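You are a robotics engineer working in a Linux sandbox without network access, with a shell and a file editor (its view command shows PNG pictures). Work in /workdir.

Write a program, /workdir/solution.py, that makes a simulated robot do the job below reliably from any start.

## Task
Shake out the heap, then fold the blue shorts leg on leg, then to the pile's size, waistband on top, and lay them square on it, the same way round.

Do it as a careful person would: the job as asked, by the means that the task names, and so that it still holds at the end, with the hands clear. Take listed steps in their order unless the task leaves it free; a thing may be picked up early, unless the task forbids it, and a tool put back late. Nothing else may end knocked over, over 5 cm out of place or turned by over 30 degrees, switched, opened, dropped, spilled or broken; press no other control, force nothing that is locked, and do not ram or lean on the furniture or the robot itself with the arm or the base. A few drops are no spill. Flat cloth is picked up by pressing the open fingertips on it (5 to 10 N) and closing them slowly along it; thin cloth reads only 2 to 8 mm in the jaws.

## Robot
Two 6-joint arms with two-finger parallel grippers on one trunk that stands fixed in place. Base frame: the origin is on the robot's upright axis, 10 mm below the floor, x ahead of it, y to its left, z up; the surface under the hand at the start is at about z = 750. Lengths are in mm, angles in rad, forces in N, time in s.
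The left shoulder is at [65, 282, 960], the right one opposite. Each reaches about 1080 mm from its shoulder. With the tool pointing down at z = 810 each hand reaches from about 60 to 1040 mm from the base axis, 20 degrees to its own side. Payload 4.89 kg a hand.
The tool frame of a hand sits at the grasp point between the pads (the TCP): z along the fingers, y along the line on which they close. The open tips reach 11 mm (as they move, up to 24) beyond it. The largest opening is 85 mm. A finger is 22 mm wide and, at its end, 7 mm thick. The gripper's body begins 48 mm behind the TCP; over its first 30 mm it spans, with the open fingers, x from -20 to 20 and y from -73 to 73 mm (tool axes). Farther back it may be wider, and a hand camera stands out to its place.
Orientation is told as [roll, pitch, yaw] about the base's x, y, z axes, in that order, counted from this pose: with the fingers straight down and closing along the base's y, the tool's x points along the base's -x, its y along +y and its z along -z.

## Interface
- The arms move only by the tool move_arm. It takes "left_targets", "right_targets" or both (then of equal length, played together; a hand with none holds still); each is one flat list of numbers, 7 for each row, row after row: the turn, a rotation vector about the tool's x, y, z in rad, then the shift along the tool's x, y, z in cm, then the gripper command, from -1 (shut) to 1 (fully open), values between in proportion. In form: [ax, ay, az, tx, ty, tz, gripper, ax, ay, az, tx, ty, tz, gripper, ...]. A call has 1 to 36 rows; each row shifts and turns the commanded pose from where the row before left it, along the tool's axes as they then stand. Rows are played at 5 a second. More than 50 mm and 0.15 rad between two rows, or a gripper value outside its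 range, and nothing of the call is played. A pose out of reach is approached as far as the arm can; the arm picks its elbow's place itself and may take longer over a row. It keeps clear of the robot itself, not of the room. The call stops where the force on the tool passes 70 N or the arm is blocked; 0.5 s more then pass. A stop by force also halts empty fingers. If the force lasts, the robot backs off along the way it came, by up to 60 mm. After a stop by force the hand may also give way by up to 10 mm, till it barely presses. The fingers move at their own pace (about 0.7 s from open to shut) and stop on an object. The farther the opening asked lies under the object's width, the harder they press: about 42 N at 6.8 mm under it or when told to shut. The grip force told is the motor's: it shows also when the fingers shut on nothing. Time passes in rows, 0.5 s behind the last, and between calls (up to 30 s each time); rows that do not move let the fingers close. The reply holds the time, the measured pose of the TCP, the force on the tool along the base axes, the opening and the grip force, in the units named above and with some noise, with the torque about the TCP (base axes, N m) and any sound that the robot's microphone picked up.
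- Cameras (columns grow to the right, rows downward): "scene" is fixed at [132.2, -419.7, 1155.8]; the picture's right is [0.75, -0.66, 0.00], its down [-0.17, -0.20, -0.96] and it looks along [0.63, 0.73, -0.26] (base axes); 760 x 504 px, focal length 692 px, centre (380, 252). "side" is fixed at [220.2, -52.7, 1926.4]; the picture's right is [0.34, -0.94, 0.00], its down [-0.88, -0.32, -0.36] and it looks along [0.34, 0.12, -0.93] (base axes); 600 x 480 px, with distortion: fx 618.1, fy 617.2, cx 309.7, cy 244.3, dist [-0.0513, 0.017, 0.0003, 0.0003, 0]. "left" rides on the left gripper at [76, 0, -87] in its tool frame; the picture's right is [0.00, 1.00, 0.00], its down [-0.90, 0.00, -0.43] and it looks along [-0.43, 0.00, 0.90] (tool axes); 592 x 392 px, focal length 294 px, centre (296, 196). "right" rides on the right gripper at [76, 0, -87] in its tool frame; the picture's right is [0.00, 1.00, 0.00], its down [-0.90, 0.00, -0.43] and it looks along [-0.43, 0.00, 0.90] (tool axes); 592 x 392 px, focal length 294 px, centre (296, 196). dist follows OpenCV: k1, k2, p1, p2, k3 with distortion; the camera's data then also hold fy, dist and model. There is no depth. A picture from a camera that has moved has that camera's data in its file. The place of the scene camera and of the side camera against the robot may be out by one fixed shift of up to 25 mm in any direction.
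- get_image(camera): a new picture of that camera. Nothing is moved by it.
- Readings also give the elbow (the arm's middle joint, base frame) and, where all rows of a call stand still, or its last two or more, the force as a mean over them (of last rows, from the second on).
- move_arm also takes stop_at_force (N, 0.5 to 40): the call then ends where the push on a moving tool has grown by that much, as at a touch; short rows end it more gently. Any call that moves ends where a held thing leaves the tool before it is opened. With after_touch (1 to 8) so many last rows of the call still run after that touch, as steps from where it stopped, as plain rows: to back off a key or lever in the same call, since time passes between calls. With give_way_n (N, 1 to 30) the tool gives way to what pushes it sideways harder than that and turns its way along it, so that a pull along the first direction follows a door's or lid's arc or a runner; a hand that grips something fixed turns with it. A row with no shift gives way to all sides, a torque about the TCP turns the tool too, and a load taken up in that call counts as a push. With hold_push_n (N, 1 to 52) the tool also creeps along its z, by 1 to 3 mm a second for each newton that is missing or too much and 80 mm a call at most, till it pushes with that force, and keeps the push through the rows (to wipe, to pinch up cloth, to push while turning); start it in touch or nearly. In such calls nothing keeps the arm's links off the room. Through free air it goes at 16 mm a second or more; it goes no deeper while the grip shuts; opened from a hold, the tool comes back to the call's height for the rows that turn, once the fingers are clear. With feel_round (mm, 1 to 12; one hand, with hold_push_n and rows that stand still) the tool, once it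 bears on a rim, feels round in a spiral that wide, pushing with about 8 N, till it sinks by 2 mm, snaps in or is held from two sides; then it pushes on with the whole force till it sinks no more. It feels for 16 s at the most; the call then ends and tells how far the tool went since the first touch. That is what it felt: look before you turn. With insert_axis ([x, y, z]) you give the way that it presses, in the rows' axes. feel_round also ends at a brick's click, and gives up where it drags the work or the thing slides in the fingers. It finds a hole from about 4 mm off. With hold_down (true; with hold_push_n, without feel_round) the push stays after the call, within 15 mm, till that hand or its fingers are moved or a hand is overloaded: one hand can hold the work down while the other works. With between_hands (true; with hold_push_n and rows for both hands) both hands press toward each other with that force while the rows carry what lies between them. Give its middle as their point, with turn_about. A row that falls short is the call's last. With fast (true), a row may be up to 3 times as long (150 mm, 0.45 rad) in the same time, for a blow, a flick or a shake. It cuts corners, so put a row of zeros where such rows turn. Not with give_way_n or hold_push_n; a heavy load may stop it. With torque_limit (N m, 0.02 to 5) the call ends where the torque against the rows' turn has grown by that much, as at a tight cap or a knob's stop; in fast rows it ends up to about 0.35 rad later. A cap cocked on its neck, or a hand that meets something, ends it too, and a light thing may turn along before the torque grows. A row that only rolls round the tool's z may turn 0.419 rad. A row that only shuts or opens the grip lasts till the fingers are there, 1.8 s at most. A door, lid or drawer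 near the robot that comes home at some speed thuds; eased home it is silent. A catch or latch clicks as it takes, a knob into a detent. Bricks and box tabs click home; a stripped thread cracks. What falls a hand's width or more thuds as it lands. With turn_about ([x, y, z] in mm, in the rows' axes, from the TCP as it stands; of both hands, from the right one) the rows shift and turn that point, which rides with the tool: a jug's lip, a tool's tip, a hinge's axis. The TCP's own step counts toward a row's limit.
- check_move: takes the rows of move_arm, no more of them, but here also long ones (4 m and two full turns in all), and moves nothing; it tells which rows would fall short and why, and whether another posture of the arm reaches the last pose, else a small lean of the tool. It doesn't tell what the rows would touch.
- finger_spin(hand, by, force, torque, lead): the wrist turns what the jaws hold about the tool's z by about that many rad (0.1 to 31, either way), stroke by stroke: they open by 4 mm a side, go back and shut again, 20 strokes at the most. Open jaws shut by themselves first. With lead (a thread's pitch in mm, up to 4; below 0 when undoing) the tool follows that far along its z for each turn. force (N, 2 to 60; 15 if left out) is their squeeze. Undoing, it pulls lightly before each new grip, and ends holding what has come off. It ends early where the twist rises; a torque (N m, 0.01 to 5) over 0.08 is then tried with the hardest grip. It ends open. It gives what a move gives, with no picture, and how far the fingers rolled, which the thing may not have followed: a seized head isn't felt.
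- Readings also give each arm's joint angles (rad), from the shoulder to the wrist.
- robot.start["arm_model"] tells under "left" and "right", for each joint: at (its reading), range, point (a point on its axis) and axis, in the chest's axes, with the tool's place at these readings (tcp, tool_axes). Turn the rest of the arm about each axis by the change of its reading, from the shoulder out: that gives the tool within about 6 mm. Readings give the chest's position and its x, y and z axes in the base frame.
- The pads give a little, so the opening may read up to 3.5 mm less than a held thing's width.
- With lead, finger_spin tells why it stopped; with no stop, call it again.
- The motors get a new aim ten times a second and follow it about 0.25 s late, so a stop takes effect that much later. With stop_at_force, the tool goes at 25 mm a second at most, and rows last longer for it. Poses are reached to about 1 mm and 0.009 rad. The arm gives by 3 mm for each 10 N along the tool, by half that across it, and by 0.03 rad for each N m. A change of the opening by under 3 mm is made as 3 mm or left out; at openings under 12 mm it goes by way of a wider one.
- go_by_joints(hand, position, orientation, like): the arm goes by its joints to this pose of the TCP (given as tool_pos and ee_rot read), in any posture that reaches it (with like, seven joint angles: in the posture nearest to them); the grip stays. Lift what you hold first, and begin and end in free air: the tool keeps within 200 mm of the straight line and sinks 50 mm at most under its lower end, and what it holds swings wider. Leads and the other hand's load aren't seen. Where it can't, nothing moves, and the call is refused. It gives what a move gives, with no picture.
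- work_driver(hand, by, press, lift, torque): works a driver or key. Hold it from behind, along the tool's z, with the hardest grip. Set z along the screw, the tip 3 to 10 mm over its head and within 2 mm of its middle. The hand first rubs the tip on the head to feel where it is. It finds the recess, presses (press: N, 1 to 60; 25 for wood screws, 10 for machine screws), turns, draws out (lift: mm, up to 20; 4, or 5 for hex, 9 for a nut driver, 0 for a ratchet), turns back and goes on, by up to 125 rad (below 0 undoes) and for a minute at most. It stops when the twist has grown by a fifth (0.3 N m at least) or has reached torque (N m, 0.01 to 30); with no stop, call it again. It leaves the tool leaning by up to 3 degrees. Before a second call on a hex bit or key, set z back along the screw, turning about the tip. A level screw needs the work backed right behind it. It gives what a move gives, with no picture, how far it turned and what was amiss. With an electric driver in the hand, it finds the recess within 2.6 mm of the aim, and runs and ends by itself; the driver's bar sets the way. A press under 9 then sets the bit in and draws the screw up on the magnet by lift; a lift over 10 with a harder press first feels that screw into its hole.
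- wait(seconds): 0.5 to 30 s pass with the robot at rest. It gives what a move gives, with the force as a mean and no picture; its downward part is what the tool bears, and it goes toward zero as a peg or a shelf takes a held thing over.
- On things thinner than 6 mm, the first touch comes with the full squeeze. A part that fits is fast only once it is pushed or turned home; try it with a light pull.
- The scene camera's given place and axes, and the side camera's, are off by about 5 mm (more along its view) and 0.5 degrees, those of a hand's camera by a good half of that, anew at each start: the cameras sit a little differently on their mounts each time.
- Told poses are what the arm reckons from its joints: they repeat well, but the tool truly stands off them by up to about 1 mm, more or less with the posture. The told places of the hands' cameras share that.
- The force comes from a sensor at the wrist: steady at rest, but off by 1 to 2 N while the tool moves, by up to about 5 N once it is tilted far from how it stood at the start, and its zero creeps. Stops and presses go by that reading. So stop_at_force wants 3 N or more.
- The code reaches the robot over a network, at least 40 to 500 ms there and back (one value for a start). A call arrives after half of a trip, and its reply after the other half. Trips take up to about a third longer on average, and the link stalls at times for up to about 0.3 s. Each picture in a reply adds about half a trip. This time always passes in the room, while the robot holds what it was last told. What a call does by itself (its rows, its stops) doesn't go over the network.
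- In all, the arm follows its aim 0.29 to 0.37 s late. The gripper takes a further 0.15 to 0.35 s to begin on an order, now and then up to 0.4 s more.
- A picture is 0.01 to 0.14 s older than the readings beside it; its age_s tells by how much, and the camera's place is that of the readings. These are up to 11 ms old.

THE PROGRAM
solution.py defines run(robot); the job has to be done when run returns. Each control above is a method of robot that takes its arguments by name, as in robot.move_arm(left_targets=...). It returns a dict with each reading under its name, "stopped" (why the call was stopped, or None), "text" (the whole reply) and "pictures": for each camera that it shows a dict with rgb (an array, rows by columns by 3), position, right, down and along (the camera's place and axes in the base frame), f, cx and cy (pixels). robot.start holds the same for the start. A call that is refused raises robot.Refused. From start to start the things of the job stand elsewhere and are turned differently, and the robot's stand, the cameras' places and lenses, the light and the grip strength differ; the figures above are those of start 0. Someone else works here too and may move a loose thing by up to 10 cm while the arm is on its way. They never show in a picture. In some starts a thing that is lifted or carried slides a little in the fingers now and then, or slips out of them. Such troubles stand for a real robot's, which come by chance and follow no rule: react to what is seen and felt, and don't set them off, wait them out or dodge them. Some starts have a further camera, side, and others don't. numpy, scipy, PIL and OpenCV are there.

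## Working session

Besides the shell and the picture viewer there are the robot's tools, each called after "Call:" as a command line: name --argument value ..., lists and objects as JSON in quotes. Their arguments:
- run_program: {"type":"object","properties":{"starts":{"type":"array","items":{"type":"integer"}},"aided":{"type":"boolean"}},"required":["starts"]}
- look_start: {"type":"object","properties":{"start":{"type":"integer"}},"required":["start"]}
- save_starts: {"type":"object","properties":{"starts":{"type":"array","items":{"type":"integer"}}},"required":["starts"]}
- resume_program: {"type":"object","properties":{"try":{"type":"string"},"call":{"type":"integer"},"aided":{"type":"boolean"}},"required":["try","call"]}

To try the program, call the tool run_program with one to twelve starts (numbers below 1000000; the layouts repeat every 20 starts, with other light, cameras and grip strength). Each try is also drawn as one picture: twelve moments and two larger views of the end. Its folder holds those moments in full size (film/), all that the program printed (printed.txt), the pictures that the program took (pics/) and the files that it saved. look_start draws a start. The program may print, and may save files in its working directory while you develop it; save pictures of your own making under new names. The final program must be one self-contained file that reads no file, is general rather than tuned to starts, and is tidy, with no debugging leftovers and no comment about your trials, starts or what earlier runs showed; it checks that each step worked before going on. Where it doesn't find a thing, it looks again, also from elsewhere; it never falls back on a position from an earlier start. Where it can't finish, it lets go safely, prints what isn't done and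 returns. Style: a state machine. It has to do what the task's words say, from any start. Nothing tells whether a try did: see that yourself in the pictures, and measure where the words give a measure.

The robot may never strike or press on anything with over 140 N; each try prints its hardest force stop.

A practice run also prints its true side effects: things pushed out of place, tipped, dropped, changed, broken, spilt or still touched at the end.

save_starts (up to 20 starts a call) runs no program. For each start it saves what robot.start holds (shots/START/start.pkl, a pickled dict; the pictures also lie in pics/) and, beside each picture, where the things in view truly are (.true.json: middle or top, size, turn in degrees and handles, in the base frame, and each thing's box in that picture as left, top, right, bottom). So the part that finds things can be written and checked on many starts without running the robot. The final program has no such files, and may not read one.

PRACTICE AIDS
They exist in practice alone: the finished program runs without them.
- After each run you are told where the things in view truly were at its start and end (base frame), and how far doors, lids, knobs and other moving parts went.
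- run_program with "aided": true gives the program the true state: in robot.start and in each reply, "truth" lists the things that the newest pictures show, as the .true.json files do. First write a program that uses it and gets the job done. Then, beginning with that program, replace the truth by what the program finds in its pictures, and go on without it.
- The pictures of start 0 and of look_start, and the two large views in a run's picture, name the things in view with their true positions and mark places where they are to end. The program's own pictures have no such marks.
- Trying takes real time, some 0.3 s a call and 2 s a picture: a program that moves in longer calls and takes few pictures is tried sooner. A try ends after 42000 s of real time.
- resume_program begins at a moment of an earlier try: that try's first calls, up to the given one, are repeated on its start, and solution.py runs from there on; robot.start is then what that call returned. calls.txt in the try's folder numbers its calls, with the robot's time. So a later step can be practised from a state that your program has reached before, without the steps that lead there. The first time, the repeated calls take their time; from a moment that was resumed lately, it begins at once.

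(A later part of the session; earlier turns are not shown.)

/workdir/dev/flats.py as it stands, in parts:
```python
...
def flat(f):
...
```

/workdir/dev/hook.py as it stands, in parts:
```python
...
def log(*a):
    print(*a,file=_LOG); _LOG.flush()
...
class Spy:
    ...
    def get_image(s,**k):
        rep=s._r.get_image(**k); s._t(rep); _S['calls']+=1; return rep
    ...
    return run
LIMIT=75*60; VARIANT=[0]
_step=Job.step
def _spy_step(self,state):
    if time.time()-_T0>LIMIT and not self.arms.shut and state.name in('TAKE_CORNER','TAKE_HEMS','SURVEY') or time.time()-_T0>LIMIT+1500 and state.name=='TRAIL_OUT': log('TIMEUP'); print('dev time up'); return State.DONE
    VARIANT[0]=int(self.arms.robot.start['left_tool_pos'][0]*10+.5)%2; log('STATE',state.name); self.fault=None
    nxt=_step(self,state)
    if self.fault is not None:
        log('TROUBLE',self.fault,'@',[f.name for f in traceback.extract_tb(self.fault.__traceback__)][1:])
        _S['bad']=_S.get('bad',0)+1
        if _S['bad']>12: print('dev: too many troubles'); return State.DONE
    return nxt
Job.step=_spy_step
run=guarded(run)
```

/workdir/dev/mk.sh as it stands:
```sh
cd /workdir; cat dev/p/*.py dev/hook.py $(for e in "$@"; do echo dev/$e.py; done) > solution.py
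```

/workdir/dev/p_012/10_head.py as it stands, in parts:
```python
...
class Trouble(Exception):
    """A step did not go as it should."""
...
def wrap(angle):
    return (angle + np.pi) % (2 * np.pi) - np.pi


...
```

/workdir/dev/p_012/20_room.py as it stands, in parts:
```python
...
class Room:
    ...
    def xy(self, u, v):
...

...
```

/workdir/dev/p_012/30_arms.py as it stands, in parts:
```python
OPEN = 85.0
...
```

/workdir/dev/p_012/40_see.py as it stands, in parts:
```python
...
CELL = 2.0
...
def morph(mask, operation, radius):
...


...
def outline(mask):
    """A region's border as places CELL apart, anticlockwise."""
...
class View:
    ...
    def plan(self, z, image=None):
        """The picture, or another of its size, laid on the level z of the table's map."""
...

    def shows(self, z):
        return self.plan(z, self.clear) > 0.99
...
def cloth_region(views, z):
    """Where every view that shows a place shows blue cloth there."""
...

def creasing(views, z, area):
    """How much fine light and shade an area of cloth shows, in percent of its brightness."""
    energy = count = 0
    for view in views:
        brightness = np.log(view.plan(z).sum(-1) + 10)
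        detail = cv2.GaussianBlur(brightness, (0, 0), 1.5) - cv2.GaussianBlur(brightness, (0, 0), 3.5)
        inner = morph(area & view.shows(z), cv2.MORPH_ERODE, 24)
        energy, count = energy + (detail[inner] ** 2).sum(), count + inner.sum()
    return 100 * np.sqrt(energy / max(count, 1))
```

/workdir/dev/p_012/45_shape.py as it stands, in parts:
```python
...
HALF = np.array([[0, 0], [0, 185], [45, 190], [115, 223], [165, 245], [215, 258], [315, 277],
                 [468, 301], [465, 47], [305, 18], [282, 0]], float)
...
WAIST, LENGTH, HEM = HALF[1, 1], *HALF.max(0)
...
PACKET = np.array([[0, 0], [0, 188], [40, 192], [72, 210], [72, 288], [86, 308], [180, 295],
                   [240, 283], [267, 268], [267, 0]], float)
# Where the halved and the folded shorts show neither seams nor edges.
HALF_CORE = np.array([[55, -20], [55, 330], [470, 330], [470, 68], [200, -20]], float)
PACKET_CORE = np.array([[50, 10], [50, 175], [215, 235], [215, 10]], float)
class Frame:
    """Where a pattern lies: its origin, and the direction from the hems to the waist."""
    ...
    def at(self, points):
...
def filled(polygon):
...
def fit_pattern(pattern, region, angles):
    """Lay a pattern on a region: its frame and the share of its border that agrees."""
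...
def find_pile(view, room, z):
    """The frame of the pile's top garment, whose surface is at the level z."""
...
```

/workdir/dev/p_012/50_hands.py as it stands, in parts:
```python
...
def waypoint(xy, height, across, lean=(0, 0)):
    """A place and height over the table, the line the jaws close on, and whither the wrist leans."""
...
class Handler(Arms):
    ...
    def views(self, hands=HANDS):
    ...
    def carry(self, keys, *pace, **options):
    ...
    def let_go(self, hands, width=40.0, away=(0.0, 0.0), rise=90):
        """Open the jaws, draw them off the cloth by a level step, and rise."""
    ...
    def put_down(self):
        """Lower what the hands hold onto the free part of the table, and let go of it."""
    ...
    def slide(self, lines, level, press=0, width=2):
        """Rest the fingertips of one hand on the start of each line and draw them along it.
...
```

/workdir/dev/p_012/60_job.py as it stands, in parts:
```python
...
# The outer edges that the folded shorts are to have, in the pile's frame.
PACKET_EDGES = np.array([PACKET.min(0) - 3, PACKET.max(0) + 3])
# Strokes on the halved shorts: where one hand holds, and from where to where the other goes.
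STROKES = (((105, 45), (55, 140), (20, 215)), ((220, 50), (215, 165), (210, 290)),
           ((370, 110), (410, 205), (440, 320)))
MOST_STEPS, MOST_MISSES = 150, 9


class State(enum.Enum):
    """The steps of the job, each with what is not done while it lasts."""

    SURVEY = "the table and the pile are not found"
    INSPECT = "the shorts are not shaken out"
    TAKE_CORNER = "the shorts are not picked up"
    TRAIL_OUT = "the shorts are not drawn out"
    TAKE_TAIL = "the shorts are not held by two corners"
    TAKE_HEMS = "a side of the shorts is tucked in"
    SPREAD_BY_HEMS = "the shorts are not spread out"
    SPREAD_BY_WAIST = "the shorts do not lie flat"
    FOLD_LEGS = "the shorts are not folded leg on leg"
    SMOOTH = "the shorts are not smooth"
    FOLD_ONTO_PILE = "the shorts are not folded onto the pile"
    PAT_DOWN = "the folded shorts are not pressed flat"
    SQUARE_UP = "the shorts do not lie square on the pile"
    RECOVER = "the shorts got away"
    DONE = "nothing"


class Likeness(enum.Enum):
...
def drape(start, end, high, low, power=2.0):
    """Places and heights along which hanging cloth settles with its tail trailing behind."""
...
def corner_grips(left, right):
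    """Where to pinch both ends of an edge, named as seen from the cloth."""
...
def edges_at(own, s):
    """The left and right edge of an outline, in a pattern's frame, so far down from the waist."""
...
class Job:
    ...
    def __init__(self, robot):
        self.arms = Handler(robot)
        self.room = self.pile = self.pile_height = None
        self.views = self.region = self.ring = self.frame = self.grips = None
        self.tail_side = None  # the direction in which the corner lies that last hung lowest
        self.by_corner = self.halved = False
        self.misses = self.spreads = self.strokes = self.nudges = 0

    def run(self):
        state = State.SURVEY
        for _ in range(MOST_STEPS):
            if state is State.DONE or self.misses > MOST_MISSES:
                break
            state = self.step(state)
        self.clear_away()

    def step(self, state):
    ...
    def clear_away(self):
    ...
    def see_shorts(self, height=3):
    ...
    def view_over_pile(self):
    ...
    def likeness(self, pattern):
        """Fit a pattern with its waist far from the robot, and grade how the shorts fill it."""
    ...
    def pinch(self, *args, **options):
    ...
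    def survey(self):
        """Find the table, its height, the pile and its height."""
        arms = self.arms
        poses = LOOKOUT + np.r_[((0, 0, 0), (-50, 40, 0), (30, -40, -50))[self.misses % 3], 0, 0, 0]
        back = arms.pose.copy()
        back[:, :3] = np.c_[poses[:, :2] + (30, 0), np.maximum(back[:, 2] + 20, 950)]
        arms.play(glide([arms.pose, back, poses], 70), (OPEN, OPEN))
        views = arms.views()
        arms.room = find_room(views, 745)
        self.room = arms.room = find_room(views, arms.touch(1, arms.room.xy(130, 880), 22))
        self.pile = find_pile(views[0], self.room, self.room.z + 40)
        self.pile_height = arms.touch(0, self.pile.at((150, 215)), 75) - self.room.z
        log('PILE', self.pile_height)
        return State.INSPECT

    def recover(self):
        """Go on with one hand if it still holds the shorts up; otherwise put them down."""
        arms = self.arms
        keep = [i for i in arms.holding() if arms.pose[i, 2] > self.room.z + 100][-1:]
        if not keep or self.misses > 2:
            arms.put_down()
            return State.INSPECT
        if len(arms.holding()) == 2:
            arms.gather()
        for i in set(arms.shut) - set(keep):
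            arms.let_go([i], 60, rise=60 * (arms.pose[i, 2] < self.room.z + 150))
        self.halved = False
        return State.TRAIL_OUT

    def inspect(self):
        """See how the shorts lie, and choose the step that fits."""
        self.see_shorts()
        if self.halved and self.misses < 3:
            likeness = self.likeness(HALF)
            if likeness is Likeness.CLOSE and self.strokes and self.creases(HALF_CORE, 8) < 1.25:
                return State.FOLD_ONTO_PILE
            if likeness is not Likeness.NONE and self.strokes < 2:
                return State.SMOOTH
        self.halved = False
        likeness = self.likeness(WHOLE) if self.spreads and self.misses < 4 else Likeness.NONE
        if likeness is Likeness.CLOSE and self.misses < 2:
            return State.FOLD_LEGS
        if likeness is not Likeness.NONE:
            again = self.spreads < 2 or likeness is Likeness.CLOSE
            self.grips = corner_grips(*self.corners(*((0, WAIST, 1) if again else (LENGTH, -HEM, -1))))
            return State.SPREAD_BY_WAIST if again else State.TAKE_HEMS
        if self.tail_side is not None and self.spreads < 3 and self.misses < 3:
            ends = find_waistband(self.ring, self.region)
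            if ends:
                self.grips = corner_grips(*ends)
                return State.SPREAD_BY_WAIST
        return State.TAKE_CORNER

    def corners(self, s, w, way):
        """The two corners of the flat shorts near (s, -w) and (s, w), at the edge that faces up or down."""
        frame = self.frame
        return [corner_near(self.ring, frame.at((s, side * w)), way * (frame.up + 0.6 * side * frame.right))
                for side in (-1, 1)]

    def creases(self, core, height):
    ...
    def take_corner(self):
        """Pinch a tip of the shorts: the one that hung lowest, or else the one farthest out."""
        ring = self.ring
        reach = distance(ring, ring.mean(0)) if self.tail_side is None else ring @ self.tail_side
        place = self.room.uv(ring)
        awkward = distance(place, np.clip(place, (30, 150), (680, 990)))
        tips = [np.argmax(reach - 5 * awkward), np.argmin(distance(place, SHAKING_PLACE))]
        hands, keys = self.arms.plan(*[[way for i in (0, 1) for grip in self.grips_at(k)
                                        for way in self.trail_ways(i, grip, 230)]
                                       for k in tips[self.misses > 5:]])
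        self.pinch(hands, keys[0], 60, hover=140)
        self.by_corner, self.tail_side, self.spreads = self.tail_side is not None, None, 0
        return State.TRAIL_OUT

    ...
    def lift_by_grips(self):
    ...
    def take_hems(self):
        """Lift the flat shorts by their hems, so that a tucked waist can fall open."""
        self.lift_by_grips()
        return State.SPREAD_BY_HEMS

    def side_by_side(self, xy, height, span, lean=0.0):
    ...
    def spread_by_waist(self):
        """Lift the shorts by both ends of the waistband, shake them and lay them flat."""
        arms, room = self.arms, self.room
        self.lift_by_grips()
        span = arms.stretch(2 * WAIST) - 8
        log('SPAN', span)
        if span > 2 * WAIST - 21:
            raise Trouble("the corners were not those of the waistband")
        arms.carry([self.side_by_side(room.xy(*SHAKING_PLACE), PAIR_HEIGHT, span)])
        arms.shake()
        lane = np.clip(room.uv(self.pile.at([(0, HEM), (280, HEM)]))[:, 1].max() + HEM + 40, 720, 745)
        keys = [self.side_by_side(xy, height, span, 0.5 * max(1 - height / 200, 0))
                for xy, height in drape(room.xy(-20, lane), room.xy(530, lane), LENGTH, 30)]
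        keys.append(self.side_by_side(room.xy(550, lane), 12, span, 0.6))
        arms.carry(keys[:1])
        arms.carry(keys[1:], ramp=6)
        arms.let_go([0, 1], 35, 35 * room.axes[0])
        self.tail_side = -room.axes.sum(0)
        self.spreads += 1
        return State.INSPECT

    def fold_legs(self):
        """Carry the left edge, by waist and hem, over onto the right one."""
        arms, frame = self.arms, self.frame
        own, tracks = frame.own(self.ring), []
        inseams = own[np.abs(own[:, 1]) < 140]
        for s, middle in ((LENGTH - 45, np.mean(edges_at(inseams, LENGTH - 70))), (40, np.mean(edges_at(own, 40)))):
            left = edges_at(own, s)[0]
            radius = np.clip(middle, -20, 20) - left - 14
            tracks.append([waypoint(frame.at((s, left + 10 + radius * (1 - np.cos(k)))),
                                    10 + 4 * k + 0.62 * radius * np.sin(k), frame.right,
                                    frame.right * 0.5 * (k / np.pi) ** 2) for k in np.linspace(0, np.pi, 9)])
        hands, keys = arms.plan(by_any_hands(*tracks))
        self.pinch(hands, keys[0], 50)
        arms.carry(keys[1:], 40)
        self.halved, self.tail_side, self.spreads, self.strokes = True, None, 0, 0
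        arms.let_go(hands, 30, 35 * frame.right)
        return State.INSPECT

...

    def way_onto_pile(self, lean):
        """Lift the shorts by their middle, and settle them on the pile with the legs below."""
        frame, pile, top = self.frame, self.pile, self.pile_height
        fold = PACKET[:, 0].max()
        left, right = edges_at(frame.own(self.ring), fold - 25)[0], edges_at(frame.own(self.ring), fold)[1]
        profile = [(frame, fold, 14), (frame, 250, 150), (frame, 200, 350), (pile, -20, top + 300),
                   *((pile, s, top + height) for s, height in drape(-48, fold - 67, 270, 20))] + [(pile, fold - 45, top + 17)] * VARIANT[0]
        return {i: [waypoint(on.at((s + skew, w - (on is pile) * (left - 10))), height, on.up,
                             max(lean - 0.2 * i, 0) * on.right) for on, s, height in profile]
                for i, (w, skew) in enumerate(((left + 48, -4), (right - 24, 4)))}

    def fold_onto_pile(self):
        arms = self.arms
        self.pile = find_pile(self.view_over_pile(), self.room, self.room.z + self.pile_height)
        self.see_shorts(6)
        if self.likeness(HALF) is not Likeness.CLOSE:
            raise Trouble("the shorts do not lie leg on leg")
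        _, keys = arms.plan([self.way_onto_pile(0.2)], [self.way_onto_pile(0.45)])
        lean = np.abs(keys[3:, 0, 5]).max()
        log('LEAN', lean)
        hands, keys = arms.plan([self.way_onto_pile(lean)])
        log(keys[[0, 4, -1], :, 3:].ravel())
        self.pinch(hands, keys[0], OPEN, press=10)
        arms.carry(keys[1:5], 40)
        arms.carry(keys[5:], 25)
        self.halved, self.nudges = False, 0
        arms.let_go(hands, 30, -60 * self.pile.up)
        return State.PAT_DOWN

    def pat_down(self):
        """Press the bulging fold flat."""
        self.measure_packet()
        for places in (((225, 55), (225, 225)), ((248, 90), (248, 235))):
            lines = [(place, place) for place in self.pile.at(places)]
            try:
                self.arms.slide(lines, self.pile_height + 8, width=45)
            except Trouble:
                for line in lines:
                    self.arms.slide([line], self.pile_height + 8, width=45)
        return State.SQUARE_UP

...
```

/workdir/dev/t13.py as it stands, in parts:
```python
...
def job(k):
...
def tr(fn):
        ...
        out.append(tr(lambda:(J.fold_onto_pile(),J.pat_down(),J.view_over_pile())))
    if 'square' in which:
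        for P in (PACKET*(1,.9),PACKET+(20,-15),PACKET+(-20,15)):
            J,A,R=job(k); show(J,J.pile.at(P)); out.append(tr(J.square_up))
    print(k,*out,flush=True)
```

```bash
cd /workdir/dev; python3 - <<'E'
s=open('p/60_job.py').read()
def rep(a,b):
    global s
    assert s.count(a)==1,(s.count(a),a)
    s=s.replace(a,b)
rep("""PACKET_EDGES = np.array([PACKET.min(0) - 3, PACKET.max(0) + 3])
# Strokes on the halved shorts: where one hand holds, and from where to where the other goes.
STROKES = (((105, 45), (55, 140), (20, 215)), ((220, 50), (215, 165), (210, 290)),
           ((370, 110), (410, 205), (440, 320)))
MOST_STEPS, MOST_MISSES = 150, 9
""","""PACKET_EDGES = np.array([PACKET.min(0) - (6, 3), PACKET.max(0) + (2, 3)])
# Strokes on one half of the shorts: where one hand holds, and from where to where the other goes.
STROKES = np.array([[(105, 45), (55, 140), (20, 215)], [(220, 50), (215, 165), (210, 290)],
                    [(370, 110), (410, 205), (440, 320)]])
# Pairs of places along the second fold at which it is pressed flat.
PATS = np.array([[(220, 55), (220, 225)], [(245, 95), (245, 245)]])
# The second fold runs askew by this angle, which keeps the drooping hems out to the pile's width.
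SLANT = 0.06
MOST_STEPS, MOST_MISSES, MOST_LAYS, MOST_SECONDS = 300, 9, 4, 2200
""")
rep("""    SPREAD_BY_WAIST = "the shorts do not lie flat"
""","""    SPREAD_BY_WAIST = "the shorts do not lie flat"
    TURN_BACK_FLAPS = "a side of the shorts is turned over"
""")
rep("""    SQUARE_UP = "the shorts do not lie square on the pile"
    RECOVER = "the shorts got away"
""","""    CHECK = "the folded shorts are not checked"
    RECOVER = "the shorts are not folded"
    GIVE_UP = "the shorts do not lie neatly on the pile"
""")
rep("""        self.room = self.pile = self.pile_height = None
        self.views = self.region = self.ring = self.frame = self.grips = None
        self.tail_side = None  # the direction in which the corner lies that last hung lowest
        self.by_corner = self.halved = False
        self.misses = self.spreads = self.strokes = self.nudges = 0

    def run(self):
        state = State.SURVEY
        for _ in range(MOST_STEPS):
            if state is State.DONE or self.misses > MOST_MISSES:
                break
            state = self.step(state)
        self.clear_away()
""","""        self.room = self.pile = self.pile_height = self.bare_pile = None
        self.views = self.region = self.ring = self.frame = self.grips = self.fault = None
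        self.tail_side = None  # the direction in which the corner lies that last hung lowest
        self.by_corner = self.hems_tried = self.halved = self.on_pile = False
        self.misses = self.spreads = self.strokes = self.lays = 0

    def run(self):
        state = State.SURVEY
        for _ in range(MOST_STEPS):
            state = self.step(state)
            if state in (State.DONE, State.GIVE_UP) or self.misses > MOST_MISSES or self.time_left() < 0:
                break
        self.clear_away()
        if state is not State.DONE:
            print(f"Not done: {state.value}." + (f" The last trouble: {self.fault}." if self.fault else ""))

    def time_left(self):
        return MOST_SECONDS - self.arms.reading["time"]
""")
rep("""        if not keep or self.misses > 2:
            arms.put_down()
            return State.INSPECT
""","""        if not keep or self.misses > 2:
            arms.put_down()
            return State.CHECK if self.on_pile else State.INSPECT
""")
rep("""        if likeness is Likeness.CLOSE and self.misses < 2:
            return State.FOLD_LEGS
        if likeness is not Likeness.NONE:
            again = self.spreads < 2 or likeness is Likeness.CLOSE
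            self.grips = corner_grips(*self.corners(*((0, WAIST, 1) if again else (LENGTH, -HEM, -1))))
            return State.SPREAD_BY_WAIST if again else State.TAKE_HEMS
        if self.tail_side is not None and self.spreads < 3 and self.misses < 3:
""","""        if likeness is not Likeness.NONE:
            return self.step_when_flat(likeness)
        if self.tail_side is not None and self.spreads < 2 and self.misses < 3:
""")
rep("""    def corners(self, s, w, way):
""","""    def step_when_flat(self, likeness):
        \"\"\"Fold the flat shorts if they lie open all round; otherwise try ever stronger remedies.\"\"\"
        if self.strokes < 2 and self.flaps():
            return State.TURN_BACK_FLAPS
        if likeness is Likeness.CLOSE and self.misses < 2:
            return State.FOLD_LEGS
        if likeness is Likeness.CLOSE or self.spreads < 2 + bool(self.strokes):
            self.grips = corner_grips(*self.corners(0, WAIST, 1))
            return State.SPREAD_BY_WAIST
        self.grips = corner_grips(*self.corners(LENGTH, -HEM, -1))
        return State.TAKE_CORNER if self.hems_tried else State.TAKE_HEMS

    def flaps(self):
        \"\"\"The sides of the flat shorts on which an edge lies turned over.\"\"\"
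        return [side for side in (-1, 1) if self.creases(LEG_CORE * (1, side), 3) > 1.45]

    def corners(self, s, w, way):
""")
rep("""        self.by_corner, self.tail_side, self.spreads = self.tail_side is not None, None, 0
""","""        self.by_corner = self.tail_side is not None
        self.tail_side, self.hems_tried, self.spreads = None, False, 0
""")
rep("""        self.lift_by_grips()
        return State.SPREAD_BY_HEMS
""","""        self.hems_tried = True
        self.lift_by_grips()
        return State.SPREAD_BY_HEMS
""")
rep("""        self.tail_side = -room.axes.sum(0)
        self.spreads += 1
        return State.INSPECT
""","""        self.tail_side, self.strokes = -room.axes.sum(0), 0
        self.spreads += 1
        return State.INSPECT

    def stroke(self, strokes):
        self.strokes += 1
        for held, start, end in self.frame.at(strokes):
            self.arms.slide([(held, held), (start, end)], 0, 2)

    def turn_back_flaps(self):
        self.stroke(np.concatenate([(STROKES - (0, 45)) * (1, side) for side in self.flaps()]))
        return State.INSPECT
""")
rep("""        for s, middle in ((LENGTH - 45, np.mean(edges_at(inseams, LENGTH - 70))), (40, np.mean(edges_at(own, 40)))):
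            left = edges_at(own, s)[0]
            radius = np.clip(middle, -20, 20) - left - 14
""","""        for s, edges, short in ((LENGTH - 45, edges_at(inseams, LENGTH - 70), 17), (40, edges_at(own, 40), 28)):
            left = edges_at(own, s)[0]
            radius = np.clip(np.mean(edges), -20, 20) - left - short
""")
rep("""            return State.INSPECT
        for held, start, end in STROKES:
            arms.slide(frame.at([(held, held), (start, end)]), 0, 2)
        self.strokes += 1
        return State.INSPECT
""","""        else:
            self.stroke(STROKES)
        return State.INSPECT
""")
s=s[:s.index("    def way_onto_pile")]+'''    def way_onto_pile(self, lean):
        """Lift the shorts by their middle, and settle them on the pile with the legs below."""
        frame, pile, top = self.frame, self.pile, self.pile_height
        fold = PACKET[:, 0].max()
        left, right = edges_at(frame.own(self.ring), fold - 25)[0], edges_at(frame.own(self.ring), fold)[1]
        descent = [(-30, 300), *drape(-48, fold - 100, 255, 20), (fold - 78, 17)]
        profile = [(frame, fold, 0, 14), (frame, 250, 0, 150), (frame, 200, 0, 350),
                   *((pile, s, SLANT * (fold - s) - left, top + height) for s, height in descent)]
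        return {i: [waypoint(on.at((s + SLANT * (w - HEM / 2), w + shift)), height, on.up,
                             max(lean - 0.2 * i, 0) * on.right) for on, s, shift, height in profile]
                for i, w in enumerate((left + 48, right - 24))}

    def fold_onto_pile(self):
        """Double the halved shorts to the pile's size and lay them on it, waistband on top."""
        arms = self.arms
        self.bare_pile = self.view_over_pile()
        self.pile = find_pile(self.bare_pile, self.room, self.room.z + self.pile_height)
        self.see_shorts(6)
        if self.likeness(HALF) is not Likeness.CLOSE:
            raise Trouble("the shorts do not lie leg on leg")
        _, keys = arms.plan([self.way_onto_pile(0.2)], [self.way_onto_pile(0.45)])
        lean = np.abs(keys[3:, 0, 5]).max()
        log('LEAN', lean)
        hands, keys = arms.plan([self.way_onto_pile(lean)])
        self.pinch(hands, keys[0], OPEN, press=10)
        arms.carry(keys[1:5], 40)
        arms.carry(keys[5:], 25)
        self.halved, self.on_pile = False, True
        self.lays += 1
        arms.let_go(hands, 30, -60 * self.pile.up)
        return State.PAT_DOWN

    def pat_down(self):
        """Press the bulging fold flat, with one hand at a time where two have no room."""
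        for places in self.pile.at(PATS):
            lines = [(place, place) for place in places]
            try:
                self.arms.slide(lines, self.pile_height + 8, width=45)
            except Trouble:
                for line in lines:
                    self.arms.slide([line], self.pile_height + 8, width=45)
        return State.CHECK

    def flaw(self):
        """What is wrong with the shorts on the pile, or None."""
        top = self.room.z + self.pile_height
        self.views = [self.view_over_pile()]
        self.region = cloth_region(self.views, top + 10)
        log(self.arms.robot.get_image(camera="scene") and '')
        if self.region.sum() * CELL ** 2 < 5000:
            return "they are not on the pile"
        self.frame, share = fit_pattern(PACKET, self.region, [self.pile.angle])
        own = self.pile.own(outline(self.region))
        beyond = np.array([PACKET_EDGES[0] - own.min(0), own.max(0) - PACKET_EDGES[1]])
        around = morph(filled(self.pile.at(PACKET)), cv2.MORPH_DILATE, 60) & ~morph(self.region, cv2.MORPH_DILATE, 14)
        log('PACKET', beyond.ravel().round(), 'turn %.2f share %.2f moved %.2f' % (wrap(self.frame.angle - self.pile.angle), share, changed(self.bare_pile, self.views[0], top, around)))
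        flaws = {"the pile has moved": changed(self.bare_pile, self.views[0], top, around) > 0.08,
                 "they are not of its size": np.abs(beyond.sum(0)).max() > 19,
                 "they are off its edges": beyond.max() > 13 or beyond.min() < -21,
                 "they are not square": abs(wrap(self.frame.angle - self.pile.angle)) > 0.1 or share < 0.72,
                 "they are creased": self.creases(PACKET_CORE, self.pile_height + 20) > 1.2}
        return next((flaw for flaw, found in flaws.items() if found), None)

    def check(self):
        """Measure the folded shorts against the pile, and begin anew if they are not neat."""
        self.fault = self.flaw()
        if self.fault is None:
            return State.DONE
        if self.lays >= MOST_LAYS or self.time_left() < MOST_SECONDS / 3:
            return State.GIVE_UP
        self.on_pile, self.tail_side = False, self.pile.right + self.pile.up / 2
        return State.INSPECT


'''
open('p/60_job.py','w').write(s)
s=open('p/45_shape.py').read()
rep("""# Where the halved and the folded shorts show neither seams nor edges.
""","""# Where one leg, the halved and the folded shorts show neither seams nor edges.
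LEG_CORE = np.array([[45, 40], [45, 340], [470, 340], [470, 70]], float)
""")
open('p/45_shape.py','w').write(s)
s=open('p/40_see.py').read()
rep("""


def creasing""","""

def creasing""") if "\n\n\n\ndef creasing" in s else None
s=s.rstrip('\n')+'''


def changed(before, after, z, area):
    """The share of an area that differs between two views from about the same place."""
    old, new = (np.log(cv2.GaussianBlur(view.plan(z), (0, 0), 2).sum(-1) + 10) for view in (before, after))
    change = (new - old)[area & before.shows(z) & after.shows(z)]
    return np.mean(np.abs(change - np.median(change)) > 0.2)


'''
open('p/40_see.py','w').write(s)
E
sed -i "s/VARIANT\[0\]=int[^;]*; //; s/; VARIANT=\[0\]//; s/^LIMIT=75\*60/LIMIT=110*60/; s/\[f.name for f in traceback.extract_tb(self.fault.__traceback__)\]\[1:\]/[f.name for f in traceback.extract_tb(getattr(self.fault,'__traceback__',None))][1:]/" hook.py
python3 - <<'E'
s=open('/workdir/dev/t13.py').read()
a=s.index("    if 'square' in which"); b=s.index("    print(k,*out")
s=s[:a]+"""    if 'flaps' in which:
        for side in (-1,1):
            J,A,R=job(k); J.frame=Frame(*R.xy(550,740),R.yaw); J.flaps=lambda:[side]; out.append(tr(J.turn_back_flaps))
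"""+s[b:]
open('/workdir/dev/t13.py','w').write(s)
E
sh mk.sh; export OMP_NUM_THREADS=1; (timeout 570 python3 t13.py pile,flaps 11 19 3 0 1 2 4 5 6 8 & timeout 570 python3 t13.py pile,flaps 15 7 9 10 12 13 14 16 17 18; wait)
```

```text
11 ok ok ok
15 ok ok ok
7 ok ok ok
19 ok ok ok
3 ok ok ok
9 ok ok ok
0 ok ok ok
10 ok ok ok
12 ok ok ok
1 ok ok ok
13 ok ok ok
2 ok ok ok
14 ok ok ok
4 ok ok ok
16 ok ok ok
5 ok ok ok
17 ok ok ok
6 ok ok ok
18 ok ok ok
8 ok ok ok
```

```bash
cd /workdir/dev; python3 - <<'E'
s=open('p/60_job.py').read()
a="        self.on_pile, self.tail_side = False, self.pile.right + self.pile.up / 2\n"
assert a in s
s=s.replace(a,"        self.on_pile = False\n")
open('p/60_job.py','w').write(s)
s=open('hook.py').read()
s=s.replace("    return nxt\nJob.step","    if nxt is State.DONE and time.time()-_T0<LIMIT-900: log('FORCED'); self.on_pile=False; return State.INSPECT\n    return nxt\nJob.step")
s=s.replace("if time.time()-_T0>LIMIT and not self.arms.shut and state.name in('TAKE_CORNER','TAKE_HEMS','SURVEY')","if time.time()-_T0>LIMIT and not self.arms.shut and (state.name in('TAKE_CORNER','TAKE_HEMS','SURVEY') or self.lays and state.name=='SPREAD_BY_WAIST')")
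open('hook.py','w').write(s)
E
sh mk.sh; tail -16 hook.py; OMP_NUM_THREADS=1 python3 fake.py 78 $(cd ..; ls runs/012_start78/look*.pkl) ; grep -v "^#" /tmp/fk/log.txt | grep -v "^  " | cut -c1-110 | tr '\n' '|' | cut -c1-2500
```

```text
            log(traceback.format_exc()); print(traceback.format_exc()[-250:])
    return run
LIMIT=110*60
_step=Job.step
def _spy_step(self,state):
    if time.time()-_T0>LIMIT and not self.arms.shut and (state.name in('TAKE_CORNER','TAKE_HEMS','SURVEY') or self.lays and state.name=='SPREAD_BY_WAIST') or time.time()-_T0>LIMIT+1500 and state.name=='TRAIL_OUT': log('TIMEUP'); print('dev time up'); return State.DONE
    log('STATE',state.name); self.fault=None
    nxt=_step(self,state)
    if self.fault is not None:
        log('TROUBLE',self.fault,'@',[f.name for f in traceback.extract_tb(getattr(self.fault,'__traceback__',None))][1:])
        _S['bad']=_S.get('bad',0)+1
        if _S['bad']>12: print('dev: too many troubles'); return State.DONE
    if nxt is State.DONE and time.time()-_T0<LIMIT-900: log('FORCED'); self.on_pile=False; return State.INSPECT
    return nxt
Job.step=_spy_step
run=guarded(run)
oks)-1)],'rb')); v=d['views'][camera=='right']; v['rgb']=cv2.imdecode(v['png'],1); return v
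                                                                                              ~~~~~~~~~~^^^^^^^^^^^^^^^^^
IndexError: list index out of range

78 t 242
STATE SURVEY|LOOK 1 call 3|PILE 0.8747161176514737|STATE INSPECT|LOOK 2 call 14|STATE TAKE_CORNER|STATE TRAIL_OUT|STATE INSPECT|LOOK 3 call 26|STATE TAKE_CORNER|STATE TRAIL_OUT|STATE TAKE_TAIL|LOOK 4 call 35|TAIL [313.6  615.32] 389.97237365966834|STATE SPREAD_BY_HEMS|SPAN 580.0|STATE INSPECT|LOOK 5 call 49|STATE SPREAD_BY_WAIST|SPAN 322.5119107096062|STATE INSPECT|LOOK 6 call 63|FIT 0.82 a0.94 g-16,29 [580.19 735.11] -0.039975247874632025|CREASE 0.62|CREASE 0.68|STATE FOLD_LEGS|STATE INSPECT|LOOK 7 call 72|FIT 0.90 a0.96 g-10,18 [593.04 741.75] -0.08959539807783967|STATE SMOOTH|STATE INSPECT|LOOK 8 call 80|FIT 0.87 a0.95 g-13,18 [590.3  581.16] -0.07447717749982408|STATE SMOOTH|STATE INSPECT|LOOK 9 call 98|FIT 0.91 a1.00 g-10,11 [590.1  610.96] -0.09062201206816534|CREASE 0.64|STATE FOLD_ONTO_PILE|LOOK 10 call 100|LOOK 11 call 103|FIT 0.90 a0.99 g-10,13 [589.72 611.94] -0.09274330916741658|LEAN 0.35691818991095736|STATE PAT_DOWN|STATE CHECK|LOOK 12 call 120||PACKET [-14.  -7.  39.   8.] turn -0.02 share 0.71 moved 0.00|CREASE 0.72|TROUBLE they are not of its size @ []|STATE INSPECT|Traceback (most recent call last):|IndexError: list index out of range||
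```

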